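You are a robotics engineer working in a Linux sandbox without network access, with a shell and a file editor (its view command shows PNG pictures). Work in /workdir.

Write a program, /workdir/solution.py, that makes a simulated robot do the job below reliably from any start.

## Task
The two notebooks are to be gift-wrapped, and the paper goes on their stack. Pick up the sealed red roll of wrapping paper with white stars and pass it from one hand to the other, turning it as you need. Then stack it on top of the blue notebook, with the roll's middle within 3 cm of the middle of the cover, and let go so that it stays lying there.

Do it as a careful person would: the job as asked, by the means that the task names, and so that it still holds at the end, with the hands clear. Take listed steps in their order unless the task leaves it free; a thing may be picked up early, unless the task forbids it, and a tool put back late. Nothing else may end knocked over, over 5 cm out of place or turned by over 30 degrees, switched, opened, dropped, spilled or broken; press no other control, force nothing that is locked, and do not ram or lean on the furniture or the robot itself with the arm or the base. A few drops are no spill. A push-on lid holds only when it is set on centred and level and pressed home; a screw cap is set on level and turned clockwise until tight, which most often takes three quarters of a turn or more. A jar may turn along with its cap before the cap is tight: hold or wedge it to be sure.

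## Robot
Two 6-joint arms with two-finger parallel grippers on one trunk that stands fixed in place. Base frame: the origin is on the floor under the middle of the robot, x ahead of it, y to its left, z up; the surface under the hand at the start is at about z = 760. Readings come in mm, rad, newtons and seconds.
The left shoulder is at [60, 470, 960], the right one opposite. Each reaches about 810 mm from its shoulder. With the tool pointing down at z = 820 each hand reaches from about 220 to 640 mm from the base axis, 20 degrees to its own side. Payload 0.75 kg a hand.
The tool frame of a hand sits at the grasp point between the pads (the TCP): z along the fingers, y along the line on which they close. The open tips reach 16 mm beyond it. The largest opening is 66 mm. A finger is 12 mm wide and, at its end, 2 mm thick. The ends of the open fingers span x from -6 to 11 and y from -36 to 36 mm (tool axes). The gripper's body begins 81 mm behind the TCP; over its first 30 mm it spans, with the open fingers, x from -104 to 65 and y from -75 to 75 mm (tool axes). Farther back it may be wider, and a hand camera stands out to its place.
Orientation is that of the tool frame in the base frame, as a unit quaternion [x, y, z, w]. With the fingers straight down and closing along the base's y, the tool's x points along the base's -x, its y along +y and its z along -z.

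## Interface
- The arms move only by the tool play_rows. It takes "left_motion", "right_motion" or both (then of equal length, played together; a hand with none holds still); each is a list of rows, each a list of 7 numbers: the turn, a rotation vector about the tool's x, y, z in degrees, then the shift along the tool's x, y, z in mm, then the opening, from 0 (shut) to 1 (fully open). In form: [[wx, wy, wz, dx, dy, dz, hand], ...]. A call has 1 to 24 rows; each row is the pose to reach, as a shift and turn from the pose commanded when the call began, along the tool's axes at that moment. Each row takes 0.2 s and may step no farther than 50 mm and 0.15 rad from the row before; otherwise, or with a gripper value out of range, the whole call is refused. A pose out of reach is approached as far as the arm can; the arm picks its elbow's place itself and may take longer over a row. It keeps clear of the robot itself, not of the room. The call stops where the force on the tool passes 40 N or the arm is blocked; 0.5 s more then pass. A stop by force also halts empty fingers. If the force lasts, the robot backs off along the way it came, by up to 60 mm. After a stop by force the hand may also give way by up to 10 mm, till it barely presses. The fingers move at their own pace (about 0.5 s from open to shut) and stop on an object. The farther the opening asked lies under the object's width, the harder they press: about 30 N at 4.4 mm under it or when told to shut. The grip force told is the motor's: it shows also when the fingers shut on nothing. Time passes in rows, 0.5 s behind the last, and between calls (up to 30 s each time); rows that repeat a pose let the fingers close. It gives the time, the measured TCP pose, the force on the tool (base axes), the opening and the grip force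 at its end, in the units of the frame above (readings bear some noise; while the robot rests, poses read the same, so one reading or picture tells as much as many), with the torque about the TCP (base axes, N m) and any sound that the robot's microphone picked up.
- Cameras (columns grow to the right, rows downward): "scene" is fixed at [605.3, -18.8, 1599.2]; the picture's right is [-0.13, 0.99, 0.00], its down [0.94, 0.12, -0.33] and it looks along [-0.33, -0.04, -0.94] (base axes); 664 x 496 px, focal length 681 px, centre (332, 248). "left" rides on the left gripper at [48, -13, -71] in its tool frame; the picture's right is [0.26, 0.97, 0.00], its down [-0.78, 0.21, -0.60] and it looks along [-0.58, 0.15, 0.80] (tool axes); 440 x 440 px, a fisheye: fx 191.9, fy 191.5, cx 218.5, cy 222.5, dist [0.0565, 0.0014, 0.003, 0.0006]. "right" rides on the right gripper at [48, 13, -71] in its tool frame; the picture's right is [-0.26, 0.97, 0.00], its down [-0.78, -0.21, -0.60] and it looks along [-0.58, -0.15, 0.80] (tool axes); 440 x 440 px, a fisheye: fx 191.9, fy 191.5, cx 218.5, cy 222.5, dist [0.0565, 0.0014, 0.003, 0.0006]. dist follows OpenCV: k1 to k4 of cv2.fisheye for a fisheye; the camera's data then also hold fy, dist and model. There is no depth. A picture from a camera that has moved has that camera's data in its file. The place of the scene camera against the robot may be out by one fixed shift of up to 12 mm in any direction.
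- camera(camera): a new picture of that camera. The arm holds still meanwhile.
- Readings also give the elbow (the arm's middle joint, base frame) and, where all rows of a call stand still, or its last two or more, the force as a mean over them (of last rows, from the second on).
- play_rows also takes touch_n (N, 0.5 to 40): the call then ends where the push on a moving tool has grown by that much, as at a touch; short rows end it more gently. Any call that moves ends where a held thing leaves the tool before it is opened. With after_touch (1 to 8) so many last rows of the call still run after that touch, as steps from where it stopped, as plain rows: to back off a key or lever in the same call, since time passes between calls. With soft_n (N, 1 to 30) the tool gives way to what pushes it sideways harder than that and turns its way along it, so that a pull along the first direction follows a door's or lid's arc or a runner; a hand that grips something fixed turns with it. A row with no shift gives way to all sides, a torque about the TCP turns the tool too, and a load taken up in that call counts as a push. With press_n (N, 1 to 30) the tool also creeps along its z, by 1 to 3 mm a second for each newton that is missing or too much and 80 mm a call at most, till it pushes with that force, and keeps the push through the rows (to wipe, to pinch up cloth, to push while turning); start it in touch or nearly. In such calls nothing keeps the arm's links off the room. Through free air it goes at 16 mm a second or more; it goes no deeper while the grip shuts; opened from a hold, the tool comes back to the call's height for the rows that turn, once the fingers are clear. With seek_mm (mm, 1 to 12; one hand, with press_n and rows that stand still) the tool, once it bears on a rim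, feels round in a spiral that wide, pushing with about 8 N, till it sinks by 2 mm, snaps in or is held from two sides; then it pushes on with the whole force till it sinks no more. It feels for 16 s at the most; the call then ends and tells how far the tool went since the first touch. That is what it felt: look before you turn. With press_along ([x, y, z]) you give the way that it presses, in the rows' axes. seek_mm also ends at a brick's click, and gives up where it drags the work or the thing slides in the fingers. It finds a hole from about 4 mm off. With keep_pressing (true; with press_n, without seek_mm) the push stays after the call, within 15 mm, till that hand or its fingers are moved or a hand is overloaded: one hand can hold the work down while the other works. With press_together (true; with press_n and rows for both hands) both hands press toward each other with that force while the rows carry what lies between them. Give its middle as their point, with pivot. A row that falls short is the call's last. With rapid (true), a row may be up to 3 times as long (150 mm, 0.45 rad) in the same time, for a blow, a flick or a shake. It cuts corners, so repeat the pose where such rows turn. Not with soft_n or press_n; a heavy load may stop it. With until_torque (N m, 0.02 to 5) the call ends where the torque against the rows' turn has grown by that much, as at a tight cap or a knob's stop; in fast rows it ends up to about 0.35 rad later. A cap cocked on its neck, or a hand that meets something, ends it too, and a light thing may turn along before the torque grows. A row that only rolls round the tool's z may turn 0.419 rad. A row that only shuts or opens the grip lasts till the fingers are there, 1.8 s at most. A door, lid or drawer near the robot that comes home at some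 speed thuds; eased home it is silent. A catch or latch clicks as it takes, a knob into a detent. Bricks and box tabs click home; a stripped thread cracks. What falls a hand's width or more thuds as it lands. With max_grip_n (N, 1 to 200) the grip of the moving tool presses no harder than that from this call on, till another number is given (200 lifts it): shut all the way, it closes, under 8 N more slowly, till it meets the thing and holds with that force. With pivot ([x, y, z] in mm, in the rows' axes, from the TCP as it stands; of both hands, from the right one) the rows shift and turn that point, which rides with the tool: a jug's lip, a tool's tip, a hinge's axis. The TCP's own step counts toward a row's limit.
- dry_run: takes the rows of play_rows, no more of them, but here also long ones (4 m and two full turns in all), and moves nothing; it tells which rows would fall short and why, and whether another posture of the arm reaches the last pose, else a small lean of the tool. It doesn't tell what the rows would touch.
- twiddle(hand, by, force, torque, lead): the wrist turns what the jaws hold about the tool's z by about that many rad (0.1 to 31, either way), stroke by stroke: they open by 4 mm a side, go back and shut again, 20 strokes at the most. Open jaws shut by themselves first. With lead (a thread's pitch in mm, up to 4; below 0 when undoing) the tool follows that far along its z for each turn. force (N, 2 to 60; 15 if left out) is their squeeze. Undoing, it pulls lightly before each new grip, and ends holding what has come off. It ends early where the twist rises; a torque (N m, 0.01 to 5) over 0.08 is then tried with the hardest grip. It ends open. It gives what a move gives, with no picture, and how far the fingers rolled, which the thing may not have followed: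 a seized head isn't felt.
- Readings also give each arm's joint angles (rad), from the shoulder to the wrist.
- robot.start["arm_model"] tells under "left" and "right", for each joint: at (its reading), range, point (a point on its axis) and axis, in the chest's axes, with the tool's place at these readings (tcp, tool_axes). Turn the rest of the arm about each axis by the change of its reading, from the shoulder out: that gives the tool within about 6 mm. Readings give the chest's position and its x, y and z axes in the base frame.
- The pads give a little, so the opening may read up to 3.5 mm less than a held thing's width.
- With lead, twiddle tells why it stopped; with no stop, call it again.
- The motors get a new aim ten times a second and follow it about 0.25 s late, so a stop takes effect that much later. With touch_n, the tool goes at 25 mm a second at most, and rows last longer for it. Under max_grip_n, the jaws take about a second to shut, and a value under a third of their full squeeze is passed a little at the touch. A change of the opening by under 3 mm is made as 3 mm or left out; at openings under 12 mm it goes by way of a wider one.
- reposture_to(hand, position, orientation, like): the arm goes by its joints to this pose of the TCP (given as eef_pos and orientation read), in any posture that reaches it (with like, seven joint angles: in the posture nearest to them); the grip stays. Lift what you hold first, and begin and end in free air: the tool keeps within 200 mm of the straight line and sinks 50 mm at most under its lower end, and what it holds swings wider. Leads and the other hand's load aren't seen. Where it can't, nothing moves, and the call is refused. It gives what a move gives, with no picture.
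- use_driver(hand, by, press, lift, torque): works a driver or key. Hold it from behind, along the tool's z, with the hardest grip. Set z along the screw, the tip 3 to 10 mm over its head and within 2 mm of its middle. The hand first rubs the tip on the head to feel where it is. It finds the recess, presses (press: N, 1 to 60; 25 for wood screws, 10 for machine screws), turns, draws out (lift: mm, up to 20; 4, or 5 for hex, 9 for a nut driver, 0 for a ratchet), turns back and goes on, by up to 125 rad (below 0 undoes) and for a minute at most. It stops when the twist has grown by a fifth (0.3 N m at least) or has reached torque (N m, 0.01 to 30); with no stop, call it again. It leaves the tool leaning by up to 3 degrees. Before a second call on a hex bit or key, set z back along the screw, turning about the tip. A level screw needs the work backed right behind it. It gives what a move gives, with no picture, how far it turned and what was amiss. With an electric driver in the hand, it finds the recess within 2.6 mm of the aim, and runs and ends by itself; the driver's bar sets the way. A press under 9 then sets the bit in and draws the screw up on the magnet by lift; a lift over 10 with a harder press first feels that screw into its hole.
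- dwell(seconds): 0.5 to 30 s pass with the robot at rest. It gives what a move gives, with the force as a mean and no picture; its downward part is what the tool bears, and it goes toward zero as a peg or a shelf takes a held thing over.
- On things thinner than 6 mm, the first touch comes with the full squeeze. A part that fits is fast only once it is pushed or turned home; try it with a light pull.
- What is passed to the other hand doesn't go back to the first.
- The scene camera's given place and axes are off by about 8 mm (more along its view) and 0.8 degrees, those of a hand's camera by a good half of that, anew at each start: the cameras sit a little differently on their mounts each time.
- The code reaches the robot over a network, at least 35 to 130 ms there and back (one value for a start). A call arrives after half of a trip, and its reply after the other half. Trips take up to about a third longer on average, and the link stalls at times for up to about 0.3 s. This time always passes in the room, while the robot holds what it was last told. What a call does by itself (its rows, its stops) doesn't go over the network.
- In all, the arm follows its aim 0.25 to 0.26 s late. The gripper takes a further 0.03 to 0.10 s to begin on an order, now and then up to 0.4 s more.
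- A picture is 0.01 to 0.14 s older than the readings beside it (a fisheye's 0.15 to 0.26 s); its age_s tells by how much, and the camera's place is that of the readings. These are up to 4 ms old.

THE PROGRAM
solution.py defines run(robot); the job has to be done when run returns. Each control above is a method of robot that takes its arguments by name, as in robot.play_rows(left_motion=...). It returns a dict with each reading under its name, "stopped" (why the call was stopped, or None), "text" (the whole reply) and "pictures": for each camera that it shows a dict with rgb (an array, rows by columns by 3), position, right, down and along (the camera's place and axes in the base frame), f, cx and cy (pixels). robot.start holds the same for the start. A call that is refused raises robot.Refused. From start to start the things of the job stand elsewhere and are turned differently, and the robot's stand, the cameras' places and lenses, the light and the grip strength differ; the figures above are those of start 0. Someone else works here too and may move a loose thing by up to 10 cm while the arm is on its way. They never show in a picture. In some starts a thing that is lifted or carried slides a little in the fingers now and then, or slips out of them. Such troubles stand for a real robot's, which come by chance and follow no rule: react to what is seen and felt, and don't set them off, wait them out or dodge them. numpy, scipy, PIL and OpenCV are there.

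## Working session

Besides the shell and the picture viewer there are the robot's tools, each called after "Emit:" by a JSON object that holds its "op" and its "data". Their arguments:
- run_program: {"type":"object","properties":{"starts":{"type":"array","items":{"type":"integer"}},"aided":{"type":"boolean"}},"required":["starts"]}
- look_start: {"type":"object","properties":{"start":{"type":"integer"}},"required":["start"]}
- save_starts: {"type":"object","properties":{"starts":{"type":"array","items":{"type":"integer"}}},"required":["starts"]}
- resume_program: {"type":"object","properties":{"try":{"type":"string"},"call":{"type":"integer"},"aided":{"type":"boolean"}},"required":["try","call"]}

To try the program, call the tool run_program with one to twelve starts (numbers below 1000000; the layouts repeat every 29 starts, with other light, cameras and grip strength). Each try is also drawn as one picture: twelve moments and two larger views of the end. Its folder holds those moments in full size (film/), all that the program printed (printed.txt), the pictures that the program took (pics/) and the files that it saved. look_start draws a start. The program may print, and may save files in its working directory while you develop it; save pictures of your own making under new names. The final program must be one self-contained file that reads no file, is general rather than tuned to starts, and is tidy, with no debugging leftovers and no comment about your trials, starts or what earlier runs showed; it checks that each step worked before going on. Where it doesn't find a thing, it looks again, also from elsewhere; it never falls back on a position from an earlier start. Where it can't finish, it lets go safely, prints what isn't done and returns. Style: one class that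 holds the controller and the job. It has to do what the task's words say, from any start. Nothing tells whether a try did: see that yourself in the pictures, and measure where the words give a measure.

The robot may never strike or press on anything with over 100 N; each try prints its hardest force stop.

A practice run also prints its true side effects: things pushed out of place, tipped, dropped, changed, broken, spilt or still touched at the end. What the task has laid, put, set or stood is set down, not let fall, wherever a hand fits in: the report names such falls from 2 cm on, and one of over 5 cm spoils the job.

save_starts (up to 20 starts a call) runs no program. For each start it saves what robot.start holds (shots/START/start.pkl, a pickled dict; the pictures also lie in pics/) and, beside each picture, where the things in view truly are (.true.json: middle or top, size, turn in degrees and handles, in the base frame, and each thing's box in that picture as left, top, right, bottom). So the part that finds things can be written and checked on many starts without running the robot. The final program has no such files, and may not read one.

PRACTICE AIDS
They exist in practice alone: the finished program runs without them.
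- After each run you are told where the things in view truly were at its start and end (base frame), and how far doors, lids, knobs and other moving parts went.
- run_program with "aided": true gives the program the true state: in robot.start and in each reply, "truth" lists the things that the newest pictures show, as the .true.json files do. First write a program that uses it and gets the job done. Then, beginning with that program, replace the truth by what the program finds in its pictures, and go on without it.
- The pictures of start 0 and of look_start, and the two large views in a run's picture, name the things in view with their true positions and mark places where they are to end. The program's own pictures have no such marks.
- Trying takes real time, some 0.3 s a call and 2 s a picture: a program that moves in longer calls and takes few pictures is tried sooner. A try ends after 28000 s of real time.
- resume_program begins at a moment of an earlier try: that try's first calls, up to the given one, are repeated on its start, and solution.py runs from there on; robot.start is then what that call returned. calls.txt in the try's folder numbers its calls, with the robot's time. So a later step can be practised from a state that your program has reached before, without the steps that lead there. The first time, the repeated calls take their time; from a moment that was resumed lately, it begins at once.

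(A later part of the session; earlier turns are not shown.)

View /workdir/pics/a.png

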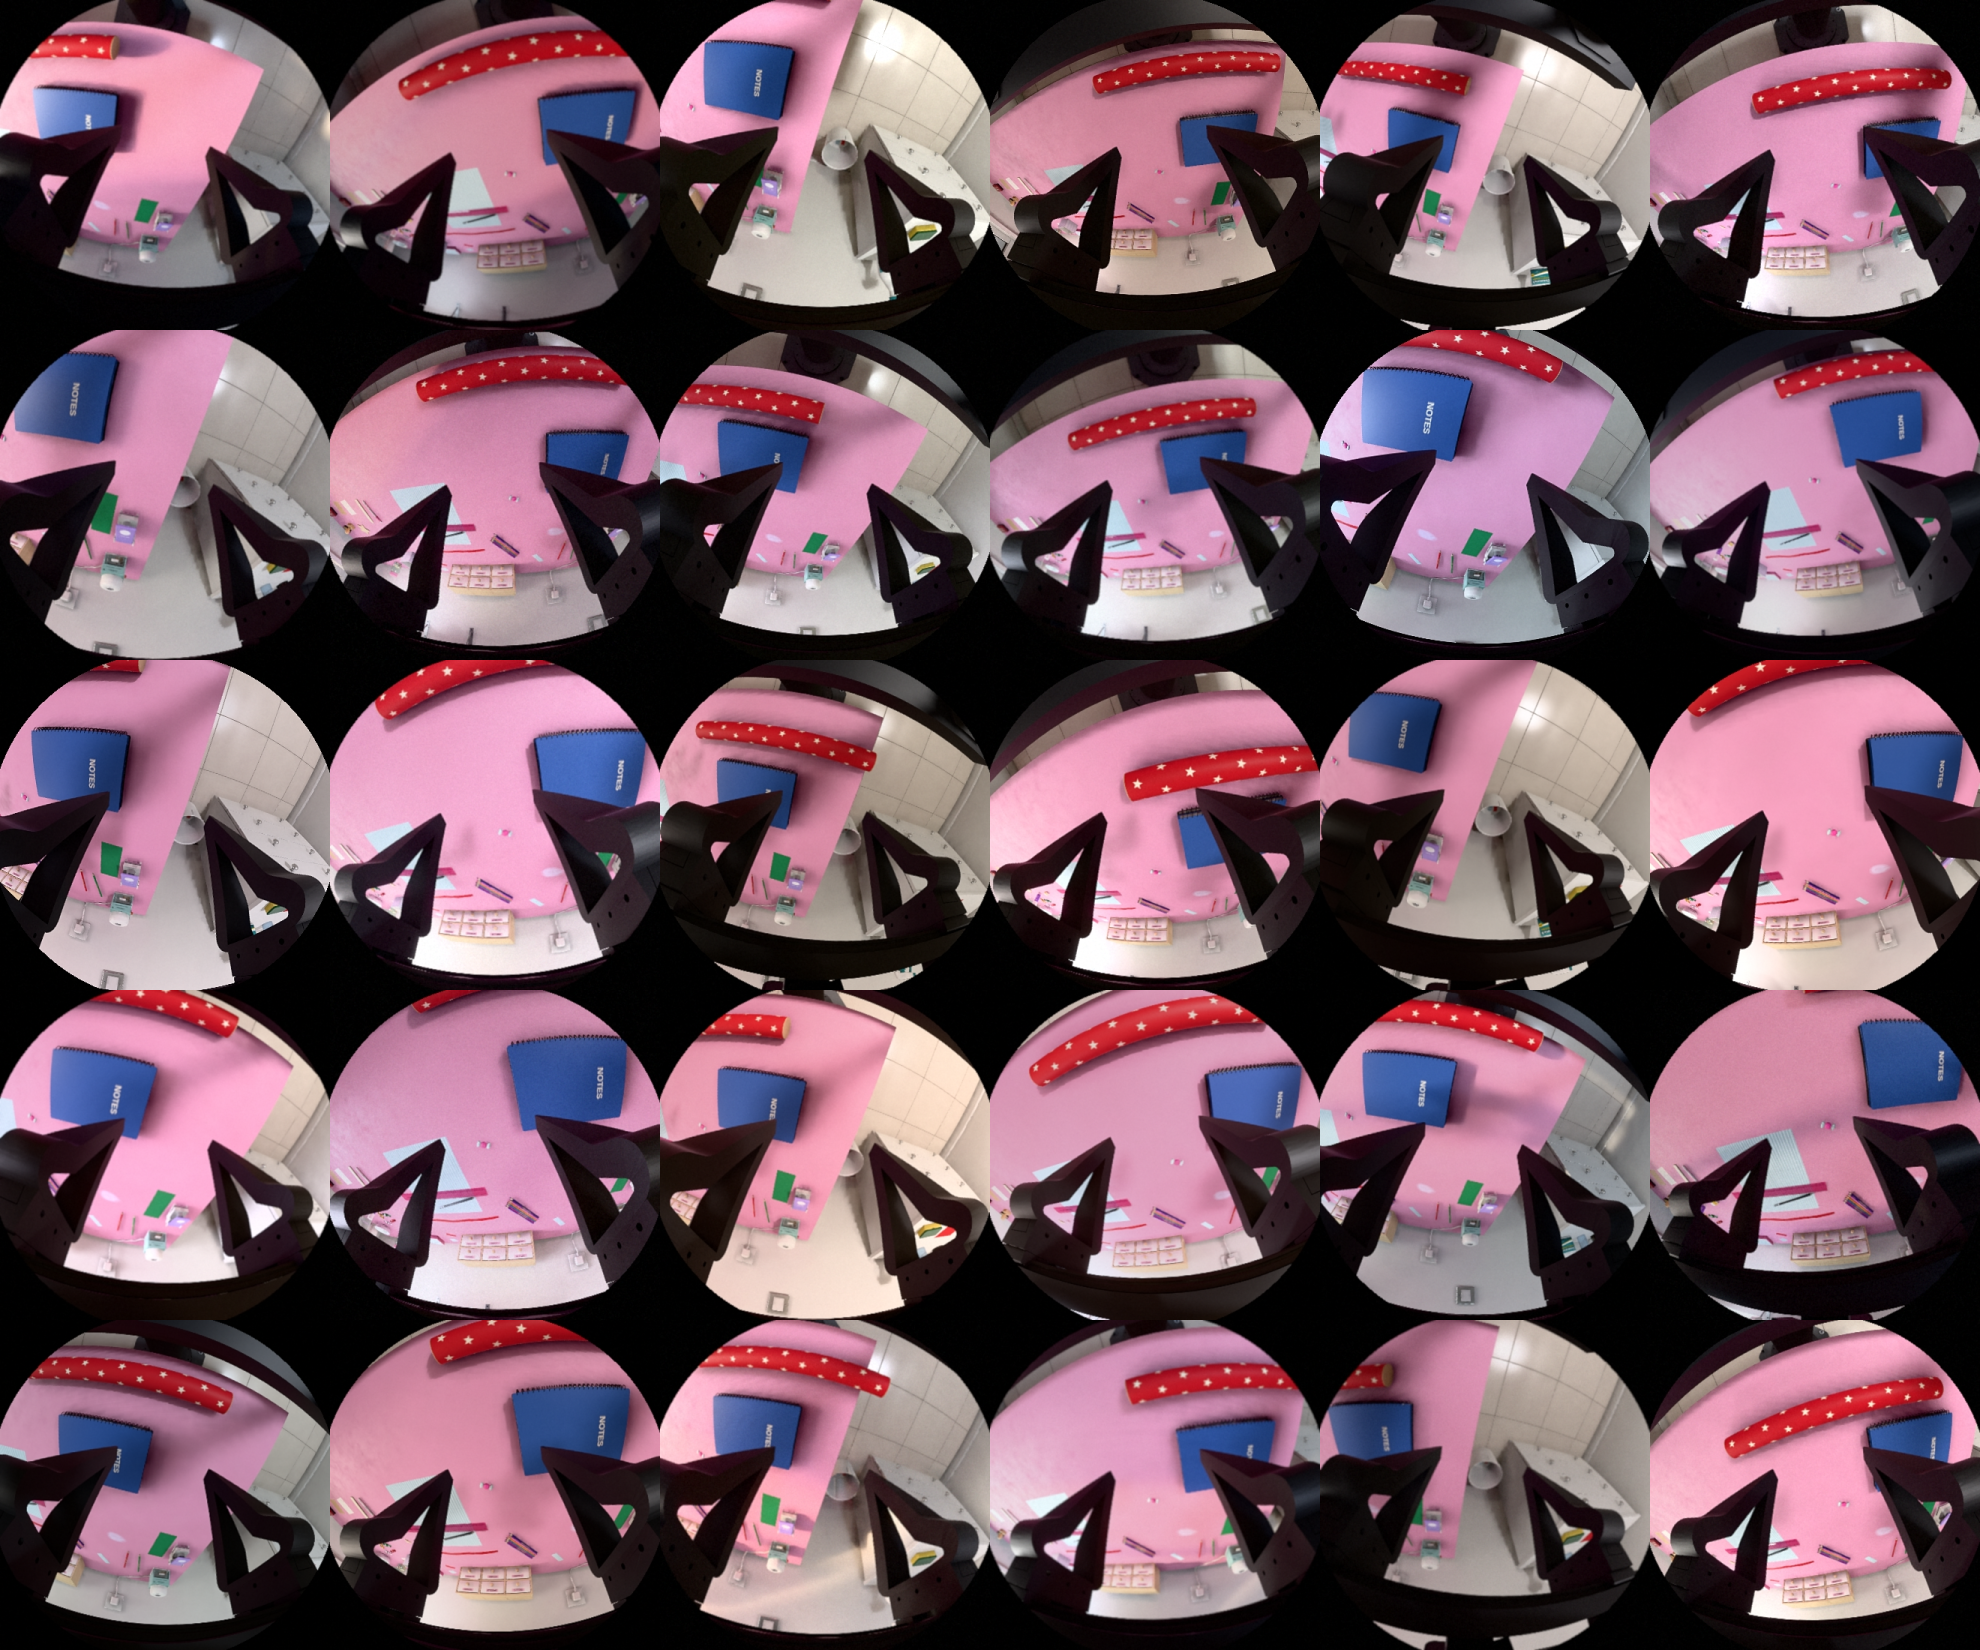

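```bash
cd /workdir; cat > dev/head.py <<'EOF'
"""Pick up the roll of wrapping paper, pass it to the other hand, lay it on the notebooks.

Lengths are in mm, in the base frame, unless a name or a comment says otherwise.
"""
from types import SimpleNamespace

import cv2
import numpy as np
from scipy import ndimage
from scipy.optimize import least_squares
from scipy.spatial.transform import Rotation

TABLE_Z = 760.0
ROLL_RADIUS = 22.0
ROLL_LENGTH = 420.0
COVER_Z = TABLE_Z + 26.0
COVER_HALF = np.array([77.5, 105.0])
UP = np.array([0.0, 0.0, 1.0])
EOF
cat > dev/vision.py <<'EOF'


# ---------------------------------------------------------------- cameras

def unit(v):
    return v / np.linalg.norm(v, axis=-1, keepdims=True)


def camera_axes(pic):
    return np.array([pic["right"], pic["down"], pic["along"]], float)


def lens_radius(pic, angle):
    """Distance from the picture's centre, in focal lengths, of a ray at this angle."""
    if pic.get("model") != "fisheye":
        return np.tan(np.minimum(angle, 1.5))
    return angle * (1 + sum(k * angle ** (2 * i + 2) for i, k in enumerate(pic["dist"])))


def rays(pic, pixels):
    """Unit rays through the given (column, row) pixels."""
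    xy = (pixels - [pic["cx"], pic["cy"]]) / [pic["f"], pic.get("fy", pic["f"])]
    radius = np.maximum(np.linalg.norm(xy, axis=-1, keepdims=True), 1e-9)
    angles = np.linspace(0, 1.5, 3000)
    angle = np.interp(radius, lens_radius(pic, angles), angles)
    return unit(np.concatenate([xy / radius * np.sin(angle), np.cos(angle)], -1) @ camera_axes(pic))


def project(pic, points):
    """The (column, row) pixels at which the points show."""
    local = (points - pic["position"]) @ camera_axes(pic).T
    across = np.maximum(np.linalg.norm(local[..., :2], axis=-1, keepdims=True), 1e-9)
    xy = local[..., :2] / across * lens_radius(pic, np.arctan2(across, local[..., 2:]))
    return xy * [pic["f"], pic.get("fy", pic["f"])] + [pic["cx"], pic["cy"]]


def at_height(pic, directions, z):
    """Where rays from the camera meet the level plane at height z."""
    eye = np.asarray(pic["position"], float)
    return eye + directions * (z - eye[2]) / np.minimum(directions[..., 2:], -1e-3)


def sample(image, pixels):
    """The picture's values at the pixels; zero outside of it."""
    where = [pixels[..., 1], pixels[..., 0]]
    if image.ndim == 2:
        return ndimage.map_coordinates(image.astype(np.float32), where, order=1)
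    return np.stack([sample(image[..., c], pixels) for c in range(3)], -1)


# ---------------------------------------------------------------- finding things

def red_mask(rgb):
    r, g, b = cv2.split(cv2.GaussianBlur(rgb.astype(np.float32), (0, 0), 0.8))
    return (r - np.maximum(g, b) > 0.52 * (r + 25)).astype(np.uint8)


def blue_mask(rgb):
    r, g, b = cv2.split(cv2.GaussianBlur(rgb.astype(np.float32), (0, 0), 0.8))
    return ((b - r > 0.3 * (b + 50)) & (b - g > 0.15 * (b + 30))).astype(np.uint8)


def is_background(colours):
    """True for what is too bright or too blue to be a part of the black robot."""
    return (colours.max(-1) > 85) | (colours[..., 2] - colours[..., 0] > 35)


def blobs(mask, thickness, least_area):
    """The thick patches of a mask, largest first."""
    disc = cv2.getStructuringElement(cv2.MORPH_ELLIPSE, (thickness, thickness))
    labels, count = ndimage.label(mask)
    core = np.bincount(labels[cv2.morphologyEx(mask, cv2.MORPH_OPEN, disc) > 0], minlength=count + 1)
    return [labels == k for k in np.argsort(-core) if k and core[k] >= least_area]


def outline(pic, mask):
    """Sub-pixel points on a patch's outline, their outward normals and the colours beyond."""
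    mask = ndimage.binary_fill_holes(mask)
    rows, cols = np.nonzero(mask & ~ndimage.binary_erosion(mask))
    soft = cv2.GaussianBlur(mask.astype(np.float32), (0, 0), 2.5)
    normals = -unit(np.stack([g[rows, cols] for g in np.gradient(soft)[::-1]], -1) + 1e-9)
    points = np.stack([cols, rows], -1) + normals
    steps = np.arange(-4, 4.1, 0.5)
    profile = sample(pic["rgb"], points[:, None] + steps[:, None] * normals[:, None])
    inside, beyond = profile[:, :3].mean(1), profile[:, -3:].mean(1)
    contrast = (inside - beyond)[:, None]
    share = ((profile - beyond[:, None]) * contrast).sum(-1) / ((contrast ** 2).sum(-1) + 1)
    shift = np.clip(share, 0, 1).sum(1) * 0.5 - 4.25
    return points + shift[:, None] * normals, normals, beyond


def straight_edge(directions, inward, tolerance):
    """The plane through the camera that holds most outline rays: its normal and these rays."""
    if len(directions) < 20:
        return None, np.zeros(len(directions), bool)
    first, second = np.random.default_rng(0).integers(len(directions), size=(2, 400))
    normals = unit(np.cross(directions[first], directions[second]) + 1e-12)
    normals *= np.sign((normals * inward[first]).sum(-1, keepdims=True))
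    agree = (np.abs(normals @ directions.T) < tolerance) & (normals @ inward.T > 0.95)
    best = agree.sum(1).argmax()
    return normals[best], agree[best]


def roll_ends(pic, point, axis):
    """How far the roll shows along its axis either way, and whether it is seen to end there."""
    toward = np.asarray(pic["position"], float) - point
    foot = toward @ axis
    toward = unit(toward - foot * axis)
    turns = np.radians(np.linspace(-45, 45, 7))[:, None]
    ring = ROLL_RADIUS * (np.cos(turns) * toward + np.sin(turns) * np.cross(axis, toward))
    along = foot + np.arange(-700.0, 700.0)
    pixels = project(pic, point + along[:, None, None] * axis + ring)
    red = sample(red_mask(pic["rgb"]), pixels) > 0.5
    free = is_background(sample(pic["rgb"], pixels)) & ~red
    shown = np.nonzero(ndimage.binary_opening(red.mean(1) > 0.4, np.ones(5)))[0]
    if len(shown) < 20:
        return None
    ends = []
    for index, way in ((shown[0], -1), (shown[-1], 1)):
        before, after = (np.clip(index + way * np.arange(*span), 0, len(along) - 1)
                         for span in ((-9, -3), (3, 16)))
        ends.append((along[index] + way, red[before].mean() > 0.55 and free[after].mean() > 0.85))
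    return ends


def fit_roll(pic, mask, height, height_sd, slope_sd):
    """Fits a cylinder to a red patch; returns a point on its axis and its direction, or None."""
    eye = np.asarray(pic["position"], float)
    points, normals, beyond = outline(pic, mask)
    keep = is_background(beyond)
    points, normals = points[keep], normals[keep]
    directions = rays(pic, points)
    tangents = rays(pic, points + normals[:, ::-1] * [1, -1])
    inward = unit(np.cross(directions, tangents))
    inward *= np.sign(((rays(pic, points - normals) - directions) * inward).sum(-1, keepdims=True))
    pixel = 1 / pic["f"]
    one, on_one = straight_edge(directions, inward, pixel)
    if on_one.sum() < 25:
        return None
    opposite = inward @ one < -0.6
    other, on_other = straight_edge(directions[opposite], inward[opposite], pixel)
    edge, side = directions[on_one], np.ones(on_one.sum())
    if on_other.sum() >= 15:
        edge = np.vstack([edge, directions[opposite][on_other]])
        side = np.append(side, -np.ones(on_other.sum()))
    elif height_sd > 10:
        return None
    flat = unit(np.cross(one, UP))
    across = np.cross(UP, flat)
    seed = at_height(pic, unit(edge.mean(0)), min(height, eye[2] - 60))

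    def cylinder(x):
        return seed + x[0] * across + x[1] * UP, unit(flat + x[2] * across + x[3] * UP)

    def edge_misfit(x):
        point, axis = cylinder(x)
        planes = unit(np.cross(edge, axis))
        planes *= np.sign(planes @ one)[:, None] * side[:, None]
        distance = np.linalg.norm(np.cross(point - eye, axis)) / np.linalg.norm(np.cross(edge, axis), axis=1)
        return (planes @ (point - eye) - ROLL_RADIUS) / distance / pixel

    def misfit(x):
        point, axis = cylinder(x)
        return np.append(edge_misfit(x) * 8 / np.sqrt(len(edge)),
                         [(point[2] - height) / height_sd, axis[2] / slope_sd])

    x = least_squares(misfit, np.zeros(4), x_scale=[10, 10, 0.05, 0.05]).x
    return cylinder(x) if np.sqrt(np.mean(edge_misfit(x) ** 2)) < 2.5 else None


def find_roll(pic, height, height_sd, slope_sd):
    """The roll in a picture, or None; its axis is expected at about this height and level.

    The result has the axis (pointing left), the middle, and `ends`: how many ends are seen.
    With none, `slack` tells how far the true middle may lie from this one along the axis.
    """
    patches = blobs(red_mask(pic["rgb"]), 9, 250)
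    for patch in patches[:3]:
        fit = fit_roll(pic, patch, height, height_sd, slope_sd)
        if fit is None:
            continue
        eye = np.asarray(pic["position"], float)
        whole = patch.copy()
        for piece in patches:
            planes = unit(np.cross(rays(pic, np.argwhere(piece)[::7, ::-1].astype(float)), fit[1]))
            if np.mean(np.abs(planes @ (fit[0] - eye)) < 1.4 * ROLL_RADIUS) > 0.9:
                whole |= piece
        point, axis = fit_roll(pic, whole, height, height_sd, slope_sd) or fit
        axis = axis if axis[1] >= 0 else -axis
        ends = roll_ends(pic, point, axis)
        if ends is None:
            continue
        (low, low_seen), (high, high_seen) = ends
        slack = (ROLL_LENGTH - (high - low)) / 2
        if slack < -0.08 * ROLL_LENGTH or (low_seen and high_seen and slack > 0.08 * ROLL_LENGTH):
            continue
        middle = (low + high) / 2 + slack * (int(low_seen) - int(high_seen))
        seen = int(low_seen) + int(high_seen)
        return SimpleNamespace(middle=point + middle * axis, axis=axis, ends=seen,
                               slack=0.0 if seen else max(slack, 0.0))
    return None


def find_cover(pic):
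    """The blue cover in a picture (its middle and the direction of its long side), or None."""
    patches = blobs(blue_mask(pic["rgb"]), 7, 150)
    spots = [at_height(pic, rays(pic, np.argwhere(p)[::5, ::-1].astype(float)), COVER_Z)[:, :2] for p in patches]
    for core in spots[:3]:
        near = [k for k, s in enumerate(spots)
                if np.linalg.norm(s.mean(0) - core.mean(0)) < 2 * COVER_HALF[1]]
        points, normals, beyond = outline(pic, np.any([patches[k] for k in near], 0))
        r, g, b = beyond.T
        table = (r > 70) & (r > 1.15 * g) & (b > 0.45 * r)
        edge = at_height(pic, rays(pic, points[table]), COVER_Z)[:, :2]
        inner = np.vstack([spots[k] for k in near])
        if len(edge) < 60:
            continue

        def outside(x, where):
            c, s = np.cos(x[2]), np.sin(x[2])
            local = (where - x[:2]) @ np.array([[c, -s], [s, c]])
            return local, np.abs(local) - COVER_HALF

        def misfit(x):
            return np.append(outside(x, edge)[1].max(1), np.maximum(outside(x, inner[::8])[1].max(1) - 3, 0))

        centre, _, degrees = cv2.minAreaRect(inner.astype(np.float32))
        best = min((least_squares(misfit, [*centre, np.radians(degrees + turn)], loss="soft_l1",
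                                  f_scale=2, x_scale=[10, 10, 0.1]) for turn in (0, 90)), key=lambda f: f.cost)
        gaps = np.abs(outside(best.x, edge)[1])
        if (gaps < 6).sum(0).min() < 20 or np.mean(gaps.min(1) < 8) < 0.75:
            continue
        long_side = np.array([-np.sin(best.x[2]), np.cos(best.x[2]), 0.0])
        return SimpleNamespace(middle=np.append(best.x[:2], COVER_Z),
                               axis=long_side if long_side[1] >= 0 else -long_side)
    return None
EOF
cat > dev/t2.py <<'EOF'
exec(open('dev/head.py').read()+open('dev/vision.py').read())
import pickle,json,time
np.set_printoptions(precision=1,suppress=True,linewidth=160)
def ang(a): return np.array([np.degrees(np.arctan2(-a[0],a[1])),np.degrees(np.arcsin(a[2]))])
for s in range(20):
    d=pickle.load(open(f'shots/{s}/start.pkl','rb'))
    T=json.load(open(f'shots/{s}/pics/000_scene.true.json'))['things']
    tr=np.array([t['centre'] for t in T if 'roll' in t['name']][0]); tn=np.array([t['centre'] for t in T if 'noteb' in t['name']][0])
    o=[]
    for c in ('scene','left','right'):
        p=d['pictures'][c]
        t=time.time()
        r=find_roll(p,782,*((1,0.005) if c=='scene' else (60,0.3)))
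        n=find_cover(p) if c=='scene' else None
        o+=['|',c[0]]+([r.middle-tr,ang(r.axis),r.ends] if r else ['-'])
        if c=='scene': o+=[(n.middle-tn)[:2],ang(n.axis)[:1]] if n else ['no cover']; o+=['%.2f'%(time.time()-t)]
    print(s,*o)
EOF
python3 dev/t2.py
```

```text
0 | s [16.1 -2.1  0.3] [0.3 0. ] 1 [18.8 -1.2] [0.2] 0.10 | l [ 2.1  3.4 -6.6] [ 1.1 -0.5] 1 | r [-8.8  7.9  3.5] [-0.2  1.9] 1
1 | s [-2.  -7.9 -0. ] [0.7 0. ] 2 [-5.  -5.7] [0.9] 0.10 | l - | r [-13.2  20.5   1.7] [-3.3  1.9] 2
2 | s [-8.  -7.5  0. ] [ 0. -0.] 2 [-7.  -8.1] [-0.1] 0.12 | l [ 18.1  35.  -41.9] [-1.7  8.1] 1 | r [ 5.7 -2.8 -3.8] [-3.2 -0.8] 2
3 | s [15.4  7.5 -0. ] [0.1 0. ] 2 [14.1  6.8] [0.3] 0.11 | l - | r [ 1.8 19.9  4.6] [-5.6  2.2] 1
4 | s [-23.3   9.2  -0.3] [ 0.5 -0. ] 1 [-28.9  10.6] [0.5] 0.10 | l [-13.   -4.3   4.6] [-2.3 -2.3] 1 | r [-6.1 -2.5 -3.4] [-2.9 -0.9] 2
5 | s [-0.1  2.6 -0.5] [-0.3 -0. ] 2 [-2.  3.] [-0.2] 0.09 | l [-5.9  6.2  1.4] [-1.4  0.2] 1 | r [-4.5 -0.9 20.3] [1.2 7.7] 1
6 | s [ 5.9 -7.7 -0.2] [-0.5 -0. ] 1 [ 4.9 -6.1] [-0.4] 0.10 | l - | r -
7 | s [-11.2  11.8   0.3] [0.9 0. ] 1 [-8.5 13.2] [0.8] 0.09 | l [ 28.3  14.1 -25.5] [-0.2  4.4] 2 | r [-8.8  4.3  8.6] [0.6 2.2] 1
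8 | s [12.2  7.3 -0.1] [0.1 0. ] 2 [11.8  6.7] [0.4] 0.09 | l - | r -
9 | s [ -4.8 -15.9   0.5] [0.1 0. ] 2 [ -1.5 -14. ] [-1.1] 0.10 | l [  2.7  12.6 -13.1] [-3.2  1.1] 1 | r -
10 | s [ 30.7 -12.4  -0.2] [0.5 0. ] 2 [ 27.5 -13.2] [1.2] 0.09 | l [ 8.8 10.2 -5.3] [-0.7  1.9] 1 | r [ 0.9 -7.1 -8.8] [ 1.4 -1.5] 1
11 | s [ 2.2 24.3 -0.4] [-0.3 -0. ] 2 [-3.6 26.4] [-0.3] 0.09 | l [-5.6 48.2  8.9] [-0.8 -2.3] 0 | r -
12 | s [ 6.5 -0.8  0.4] [ 0.9 -0. ] 1 [10.7  4.1] [1.] 0.09 | l [ 11.5  13.5 -17.6] [-0.7  3.8] 1 | r [ 3.  19.4  1.1] [-1.8  1.7] 1
13 | s [0.8 9.5 0.1] [-0.5  0. ] 2 [-0.3  7.9] [-0.5] 0.09 | l [ 2.   9.2 -4.9] [0.1 1.8] 1 | r [ 4.4  1.7 -5.5] [-1.9 -0.6] 1
14 | s [-1.8 -7.4 -0.3] [-0.6  0. ] 1 [ 0.2 -6.5] [-0.2] 0.09 | l [ 11.9  68.6 174.3] [ 18.1 -75.5] 1 | r [  9.3 -10.5 -10.5] [ 3.7 -3.7] 2
15 | s [20.2  5.7 -0.2] [1.1 0. ] 1 [21.2  5.8] [1.] 0.09 | l [-9.4 -6.7  9.7] [-0.9 -2.2] 1 | r [-10.5  17.6  20.4] [-1.9  3. ] 1
16 | s [6.  5.9 0.1] [-0.  0.] 1 [6.8 3.9] [-0.3] 0.09 | l [ 7.2 -3.7 -1.8] [-2.1  0.7] 1 | r [-11.6 -28.5 -17.5] [ 3.2 -3.5] 1
17 | s [ 6.1  7.2 -0.5] [-0.  0.] 2 [2.4 5.1] [0.1] 0.10 | l - | r -
18 | s [-3.  -2.3  0.1] [-0.5  0. ] 2 [-3.3 -4. ] [-0.8] 0.09 | l - | r [-1.9 21.7 -3.2] [-2.2  2.2] 1
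19 | s [ -7.5 -14.7  -0.2] [-0.2  0. ] 2 [-11.4 -12.6] [0.1] 0.11 | l [  3.6 -27.    0.8] [ 0.4 -3.9] 1 | r [-5.8 -7.1  0.9] [-1.  -1.2] 1
```

```bash
cd /workdir; cat > dev/job.py <<'EOF'


# ---------------------------------------------------------------- poses

SIDE = {"left": 1.0, "right": -1.0}
OTHER = {"left": "right", "right": "left"}
LEAN = 25.0           # degrees that a hand leans to its own side, so that both fit near the middle
GRIP_OFFSET = 38.0    # from the roll's middle to each hand's grip
HOVER, NEAR = 110.0, 55.0
WRIST_LENGTH = 200.0  # from the TCP back to the wrist
EASY_REACH = 575.0    # from the shoulder to the wrist
ON_TABLE = TABLE_Z + ROLL_RADIUS
ON_COVER = COVER_Z + ROLL_RADIUS


def turn(axis, degrees):
    return Rotation.from_rotvec(np.radians(degrees) * axis).as_matrix()


def level(axis):
    return unit(axis * [1.0, 1.0, 0.0])


def grip_pose(hand, middle, axis, offset=GRIP_OFFSET, lean=LEAN, tip=0.0, back=0.0):
    """The tool's pose for a grip from above, `back` mm short of it, camera toward the middle.

    `tip` turns the hand about the roll, away from the robot's trunk.
    """
    outward = SIDE[hand] * axis
    up = turn(axis, tip) @ unit(UP - axis[2] * axis)
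    z = -np.cos(np.radians(lean)) * up - np.sin(np.radians(lean)) * outward
    x = unit((outward @ z) * z - outward)
    raised = 1.0 + 0.3 * abs(tip)
    return middle + offset * outward + raised * up - back * z, np.column_stack([x, np.cross(z, x), z])


def degrees_between(a, b):
    return np.degrees(Rotation.from_matrix(a.T @ b).magnitude())


class Setback(Exception):
    """A step did not work out; the job starts again from a fresh look."""


class RollStacker:
    """Moves the arms and does the job."""

    def __init__(self, robot):
        self.robot = robot
        self.state = dict(robot.start)
        self.opening = {"left": 1.0, "right": 1.0}
        chest = np.array(self.state["chest position"], float)
        self.shoulder = {h: chest + self.state["arm_model"][h]["point"][1] for h in SIDE}
        self.giver = None
        self.passed = False
        self.cover = None
        self.held = {}
        self.scene_shift = np.zeros(3)

    # ------------------------------------------------------------ controller

    def pose(self, hand):
        return (np.array(self.state[hand + "_eef_pos"], float),
                Rotation.from_quat(self.state[hand + "_orientation"]).as_matrix())

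    def picture(self, camera):
        return self.robot.camera(camera=camera)["pictures"][camera]

    def row(self, hand, goal):
        position, axes = self.pose(hand)
        spin = Rotation.from_matrix(axes.T @ goal[1]).as_rotvec(degrees=True)
        return np.append(spin, axes.T @ (goal[0] - position))

    def play(self, rows, **options):
        motions = {h + "_motion": [[*map(float, row), self.opening[h]] for row in rows[h]] for h in rows}
        self.state.update(self.robot.play_rows(**motions, **options))
        return self.state["stopped"]

    def step_to(self, goals, step, **options):
        """One straight move, measured from where the hands are, which takes out their sag."""
        whole = {h: self.row(h, goal) for h, goal in goals.items()}
        count = max(max(np.linalg.norm(r[3:]) / step, np.linalg.norm(r[:3]) / min(7.5, step / 4))
                    for r in whole.values())
        count = int(np.clip(np.ceil(count), 1, 23))
        shares = np.append(np.arange(1, count + 1) / count, 1.0)
        return self.play({h: shares[:, None] * r for h, r in whole.items()}, **options)

    def move(self, goals, step=25.0, within=4.0):
        """Goes through free air to the goals, correcting until the hands are `within` mm of them."""
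        for _ in range(4):
            stopped = self.step_to(goals, step)
            if stopped:
                raise Setback(f"a move was stopped: {stopped}")
            miss = max(np.linalg.norm(self.pose(h)[0] - goal[0]) for h, goal in goals.items())
            if miss < within:
                return
        if miss > within + 15:
            raise Setback("a hand did not get to where it was sent")

    def reachable(self, hand, *goals):
        rows = [[*map(float, self.row(hand, goal)), self.opening[hand]] for goal in goals]
        return "fall short" not in self.robot.dry_run(**{hand + "_motion": rows})["text"]

    def stretch(self, hand, goal):
        return np.linalg.norm(goal[0] - WRIST_LENGTH * goal[1][:, 2] - self.shoulder[hand])

    def set_fingers(self, hand, opening):
        self.opening[hand] = opening
        self.play({hand: np.zeros((5, 6))})

    def holds(self, hand):
        return self.opening[hand] == 0 and ROLL_RADIUS < self.state[hand + "_width"] < 2.2 * ROLL_RADIUS

    def check_hold(self, hand):
        if not self.holds(hand):
            raise Setback(f"the roll is not in the {hand} hand")

    def park(self, *hands):
        """Takes empty hands to the sides, out of the scene camera's view of the work."""
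        spot = {h: np.array([310.0, SIDE[h] * 330.0, 960.0]) for h in hands}
        self.move({h: grip_pose(h, spot[h], np.array([0.0, 1.0, 0.0])) for h in hands}, step=40.0, within=30.0)

    def withdraw(self, hand):
        """Draws the open fingers straight back from the roll."""
        position, axes = self.pose(hand)
        for back, step in ((12.0, 5.0), (25.0, 5.0), (45.0, 8.0), (HOVER, 25.0)):
            self.step_to({hand: (position - back * axes[:, 2], axes)}, step)

    def lower_to_rest(self, hand):
        """Lowers the held roll until what is under it bears it."""
        for _ in range(8):
            position, axes = self.pose(hand)
            self.play({hand: np.zeros((8, 6))}, press_n=3, press_along=[float(v) for v in axes.T @ -UP])
            if position[2] - self.pose(hand)[0][2] < 2.0 or not self.holds(hand):
                return

    def let_go(self, hand):
        self.set_fingers(hand, 1.0)
        self.held.pop(hand, None)
        self.withdraw(hand)

    # ------------------------------------------------------------ looking

    def over_cover(self, point, margin=0.0):
        along = abs((point - self.cover.middle) @ self.cover.axis)
        across = abs((point - self.cover.middle) @ np.cross(self.cover.axis, UP))
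        return across < COVER_HALF[0] + margin and along < COVER_HALF[1] + margin

    def survey(self):
        """Finds the cover and the lying roll, from the scene camera or else from above by hand."""
        self.park("left", "right")
        roll = cover = None
        for camera in ("scene", "scene", "left", "right"):
            if camera in SIDE:
                lookout = np.array([360.0, 0.0, 980.0])
                self.move({camera: grip_pose(camera, lookout, np.array([0.0, 1.0, 0.0]))}, within=15.0)
            pic = self.picture(camera)
            if camera in SIDE:
                self.park(camera)
            cover = cover or find_cover(pic)
            self.cover = cover or self.cover
            spread = (1.0, 0.005) if camera == "scene" else (8.0, 0.07)
            if roll is None:
                roll = find_roll(pic, ON_TABLE, *spread)
                raised = cover and find_roll(pic, ON_COVER, *spread)
                if raised and self.over_cover(raised.middle):
                    roll = raised
            if roll and cover:
                return roll
        raise Setback("the roll is not to be seen" if cover else "the notebook is not to be seen")

    def look_from_hand(self, hand, known):
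        """The roll as a hand's camera sees it; what it can't tell is taken from `known`."""
        roll = find_roll(self.picture(hand), known.middle[2], 60.0, 0.5)
        if roll and not roll.ends:
            shift = np.clip((known.middle - roll.middle) @ roll.axis, -roll.slack, roll.slack)
            roll.middle = roll.middle + shift * roll.axis
        return roll

    def held_roll(self, hand):
        position, axes = self.pose(hand)
        return SimpleNamespace(middle=position + axes @ self.held[hand].middle, axis=axes @ self.held[hand].axis)

    def note_held(self, hand, roll):
        position, axes = self.pose(hand)
        self.held[hand] = SimpleNamespace(middle=axes.T @ (roll.middle - position), axis=axes.T @ roll.axis)

    def look_at_held(self, hand):
        """Checks the hold and measures anew how the roll lies in the fingers."""
        self.check_hold(hand)
        roll = self.look_from_hand(hand, self.held_roll(hand))
        if roll:
            self.note_held(hand, roll)

    # ------------------------------------------------------------ steps of the job

    def choose_grip(self, hand, roll, offset):
        """The way to take a lying roll that keeps the hand most upright and clear of the trunk."""
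        for lean, tip in ((LEAN, 0), (LEAN, 5), (LEAN, 10), (LEAN, 15), (LEAN, 20)):
            style = dict(offset=offset, lean=lean, tip=tip)
            path = [grip_pose(hand, roll.middle - [6.0, 0, 0], roll.axis, back=b, **style) for b in (HOVER, NEAR, 0)]
            if self.reachable(hand, *path):
                return style
        raise Setback(f"the {hand} hand can't reach the roll")

    def take(self, hand, roll, style):
        """Steers the open hand round the roll by its own camera, and grips."""
        back = HOVER
        self.move({hand: grip_pose(hand, roll.middle, roll.axis, back=back, **style)}, step=35.0, within=12.0)
        for _ in range(14):
            seen = self.look_from_hand(hand, roll)
            if seen is None:
                raise Setback(f"the {hand} hand's camera does not find the roll")
            roll = seen
            goal = grip_pose(hand, roll.middle, roll.axis, **style)
            position, axes = self.pose(hand)
            along, across, depth = goal[1].T @ (position - goal[0])
            skew = degrees_between(axes, goal[1])
            self.trace(hand, back, roll, along, across, depth, skew)
            if back == 0 and abs(across) < 3.5 and abs(depth) < 2.5 and abs(along) < 6:
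                break
            if back == HOVER and np.hypot(along, across) < 25 and skew < 10:
                back = NEAR
            elif back == NEAR and abs(across) < 4 and abs(along) < 8 and skew < 4:
                back = 0.0
            elif back == 0 and (abs(across) > 12 or abs(along) > 25):
                self.withdraw(hand)
                back = HOVER
            goal = grip_pose(hand, roll.middle, roll.axis, back=back, **style)
            if back == 0:
                self.step_to({hand: goal}, 6.0, touch_n=14)
            else:
                self.move({hand: goal}, step=20.0, within=4.0)
        else:
            raise Setback(f"the {hand} hand did not get lined up with the roll")
        self.set_fingers(hand, 0.0)
        self.check_hold(hand)
        self.note_held(hand, roll)
        self.look_at_held(hand)
        self.held_slope = self.held_roll(hand).axis[2]

    def carry_pose(self, hand, middle, heading):
        """The hand's pose that has the held roll level at this place and heading, hand upright."""
        held = self.held[hand]
        axis = unit(level(heading) + self.held_slope * UP)
        sideways = unit(np.cross([0.0, 0.0, -1.0], held.axis))
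        in_tool = np.column_stack([held.axis, sideways, np.cross(held.axis, sideways)])
        flat = unit(np.cross(UP, axis))
        axes = np.column_stack([axis, flat, np.cross(axis, flat)]) @ in_tool.T
        return middle - axes @ held.middle, axes

    def carry(self, hand, middle, heading, within=4.0):
        self.move({hand: self.carry_pose(hand, middle, heading)}, step=15.0, within=within)
        self.check_hold(hand)

    def lift(self, hand, height):
        position, axes = self.pose(hand)
        self.move({hand: (position + (height - self.held_roll(hand).middle[2]) * UP, axes)}, step=10.0, within=6.0)
        self.look_at_held(hand)

    def place_heading(self, hand):
        """The roll's direction on the cover: along its spine, or as near to that as is in reach."""
        headings = [turn(UP, SIDE[hand] * angle) @ self.cover.axis for angle in range(0, 61, 10)]
        middle = self.cover.middle + self.scene_shift + ROLL_RADIUS * UP
        stretches = [self.stretch(hand, grip_pose(hand, middle, h)) for h in headings]
        best = int(np.argmin(np.maximum(stretches, EASY_REACH)))
        return headings[best], stretches[best] + 3 * best

    def choose_giver(self, roll):
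        def effort(hand):
            return max(self.stretch(hand, grip_pose(hand, roll.middle, roll.axis)), self.place_heading(OTHER[hand])[1])

        if self.giver is None or effort(self.giver) > EASY_REACH + 15:
            self.giver = min(SIDE, key=effort)

    def pick_up(self, hand, roll, offset):
        self.take(hand, roll, self.choose_grip(hand, roll, offset))
        self.lift(hand, roll.middle[2] + 35.0)

    def pass_over(self):
        giver, taker = self.giver, OTHER[self.giver]
        heading = np.array([0.0, 1.0, 0.0])
        spot = np.array([np.clip(self.cover.middle[0] - COVER_HALF[0] - 70.0, 260.0, 330.0), 0.0, ON_TABLE + 40.0])
        if self.cover.middle[0] - spot[0] < COVER_HALF[0] + 50.0:
            spot[2] = ON_COVER + 30.0
            self.lift(giver, spot[2])
        self.carry(giver, spot, heading)
        self.look_at_held(giver)
        self.take(taker, self.held_roll(giver), dict(offset=GRIP_OFFSET))
        self.check_hold(giver)
        self.let_go(giver)
        self.check_hold(taker)
        self.passed = True
        self.park(giver)

    def measure_from_scene(self, hand):
        """Updates the cover's place and the scene camera's shift against the held roll."""
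        pic = self.picture("scene")
        self.cover = find_cover(pic) or self.cover
        held = self.held_roll(hand)
        seen = find_roll(pic, held.middle[2], 1.0, 0.01)
        if seen:
            change = (held.middle - seen.middle - self.scene_shift) * [1.0, 1.0, 0.0]
            if not seen.ends:
                change -= (change @ seen.axis) * seen.axis
            self.scene_shift += change

    def lay_on_cover(self, hand):
        self.look_at_held(hand)
        self.lift(hand, ON_COVER + 32.0)
        self.measure_from_scene(hand)
        for _ in range(5):
            target = self.cover.middle + self.scene_shift + (ROLL_RADIUS + 30.0) * UP
            if np.linalg.norm((target - self.held_roll(hand).middle)[:2]) < 5.0:
                break
            self.carry(hand, target, self.place_heading(hand)[0], within=3.0)
            self.look_at_held(hand)
            self.measure_from_scene(hand)
        self.carry(hand, target - 18.0 * UP, self.place_heading(hand)[0], within=5.0)
        self.lower_to_rest(hand)
        self.check_hold(hand)
        self.let_go(hand)

    def recover(self):
        """Sets down what is held, opens the hands and takes them up."""
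        if all(map(self.holds, SIDE)):
            self.let_go(self.giver)
            self.passed = True
        for hand in SIDE:
            if self.holds(hand):
                self.lower_to_rest(hand)
            if self.opening[hand] < 1 or self.pose(hand)[0][2] < ON_COVER + 80:
                self.let_go(hand)

    def trace(self, *what):
        pass

    def run(self):
        for _ in range(8):
            try:
                roll = self.survey()
                if not self.passed:
                    self.choose_giver(roll)
                    self.pick_up(self.giver, roll, GRIP_OFFSET)
                    self.pass_over()
                else:
                    miss = np.linalg.norm((roll.middle - self.cover.middle)[:2])
                    if miss < 18.0:
                        print(f"Done: the roll lies on the notebook, {miss:.0f} mm from the cover's middle.")
                        return
                    self.pick_up(OTHER[self.giver], roll, GRIP_OFFSET / 2)
                self.lay_on_cover(OTHER[self.giver])
            except (Setback, self.robot.Refused) as setback:
                print(f"Starting again: {setback}.")
                self.recover()
        print("Not done.")


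def run(robot):
    RollStacker(robot).run()
EOF
cat > dev/tail.py <<'EOF'


import pickle, sys, io
np.set_printoptions(precision=1, suppress=True, linewidth=200)
def _ang(a): return np.array([np.degrees(np.arctan2(-a[0],a[1])),np.degrees(np.arcsin(a[2]))])
class Dev(RollStacker):
    def __init__(s, robot):
        super().__init__(robot); s.f=open('dev.txt','w'); s.log=[]; s.T=robot.start.get('truth',[])
    def say(s,*a): print('%.1f'%s.state['clock'],*a,file=s.f,flush=True)
    def tr(s):
        for t in s.T:
            if 'roll' in t['name']: return 'TRUE %s y%s t%s %s'%(np.array(t['centre']),t['yaw'],t['tilt'],np.array(t['foot_top_z']))
        return ''
    def picture(s,c):
        r=s.robot.camera(camera=c); s.T=r.get('truth',[])
        s.log.append(dict(cam=c,pic=r['pictures'][c],truth=s.T,state={k:v for k,v in s.state.items() if k not in('pictures','text','arm_model')},fn=[sys._getframe(i).f_code.co_name for i in (1,2,3)]))
        return r['pictures'][c]
    def trace(s,hand,back,roll,*e): s.say('  take',hand,back,'err',np.array(e),'roll',roll.middle,_ang(roll.axis),roll.ends,s.tr())
    def play(s,rows,**o):
        r=super().play(rows,**o)
        for h in rows: s.say('      play',h,len(rows[h]),np.array(rows[h][-1][3:]),list(o),'->',s.pose(h)[0],'F',np.array(s.state[h+'_wrist_force']),'w',s.state[h+'_width'],s.state[h+'_grip_force'],(r or '')[:90],[l[:150] for l in s.state['text'].splitlines() if 'short' in l or 'sound' in l or 'heard' in l] or '')
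        return r
    def look_at_held(s,h):
        super().look_at_held(h); H=s.held[h]; r=s.held_roll(h)
        foot=H.middle-(H.middle@H.axis)*H.axis
        s.say('  held',h,'off %.1f'%(H.middle@H.axis),'foot',foot,'lean %.1f'%np.degrees(np.arcsin(abs(H.axis[2]))),'w',s.state[h+'_width'],'roll',r.middle,_ang(r.axis),s.tr())
    def measure_from_scene(s,h):
        super().measure_from_scene(h); s.say('  scene cover',s.cover.middle,'shift',s.scene_shift,s.tr())
    def survey(s):
        r=super().survey(); s.say('survey roll',r.middle,_ang(r.axis),r.ends,'cover',s.cover.middle,s.tr(),[t['centre'] for t in s.T if t['name']=='notebook']); return r
    def choose_grip(s,*a):
        r=super().choose_grip(*a); s.say('grip',a[0],r); return r
    def recover(s):
        s.say('RECOVER',sys.exc_info()[1]); super().recover()
def run(robot):
    d=Dev(robot)
    try: d.run()
    finally: pickle.dump(d.log,open('log.pkl','wb'))
EOF
cat > dev/mk.sh <<'EOF'
cd /workdir; cat dev/head.py dev/vision.py dev/job.py $( [ "$1" = final ] || echo dev/tail.py ) > solution.py; python3 -c "import ast;ast.parse(open('solution.py').read())"
EOF
sh dev/mk.sh
```

```text
(no output)
```

Emit:
{"op": "run_program", "data": {"starts": [0], "aided": true}}

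```text
start 0: the program ran to its end; ended at 78 s after 65 calls; force stops 0; side effects: none; picture: runs/006_start0/film.png
truly, at the start (base frame, mm): sealed wrapping paper roll middle [301.0, -141.0, 782.0], turned -90.0 degrees; notebook middle [461.0, -20.0, 779.0], turned 0.0 degrees; notebook middle [461.0, -20.0, 766.0], turned 0.0 degrees; bonbon charm middle [564.0, -210.0, 763.0], turned -117.0 degrees; striped card middle [675.0, -396.0, 760.0], its own corners [[525.0, -286.0, 760.0], [523.0, -500.0, 760.0], [820.0, -504.0, 760.0], [822.0, -289.0, 760.0]], 100% lying open; punch ram middle [760.0, 270.0, 793.0], slid to -0.0 (shut 0.0, open 10.0); punch lever middle [774.0, 270.0, 809.0], turned to -0.0 degrees (shut 0.0, open 12.0)
truly, at the end (base frame, mm): sealed wrapping paper roll middle [457.0, -24.0, 808.0], turned -90.0 degrees; notebook middle [454.0, -22.0, 779.0], turned -2.0 degrees; bonbon charm middle [564.0, -210.0, 763.0], turned -117.0 degrees; striped card middle [675.0, -396.0, 760.0], its own corners [[525.0, -286.0, 760.0], [523.0, -500.0, 760.0], [820.0, -504.0, 760.0], [822.0, -289.0, 760.0]], 100% lying open; notebook middle [461.0, -20.0, 766.0], turned 0.0 degrees
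truly, parts that move: punch ram slides from 0 (shut) to 10 (open) mm: -0 at the start, -0 to -0 on the way, -0 at the end; punch lever turns from 0 (shut) to 12 (open) degrees: -0 at the start, -0 to -0 on the way, -0 at the end
Done: the roll lies on the notebook, 3 mm from the cover's middle.
```

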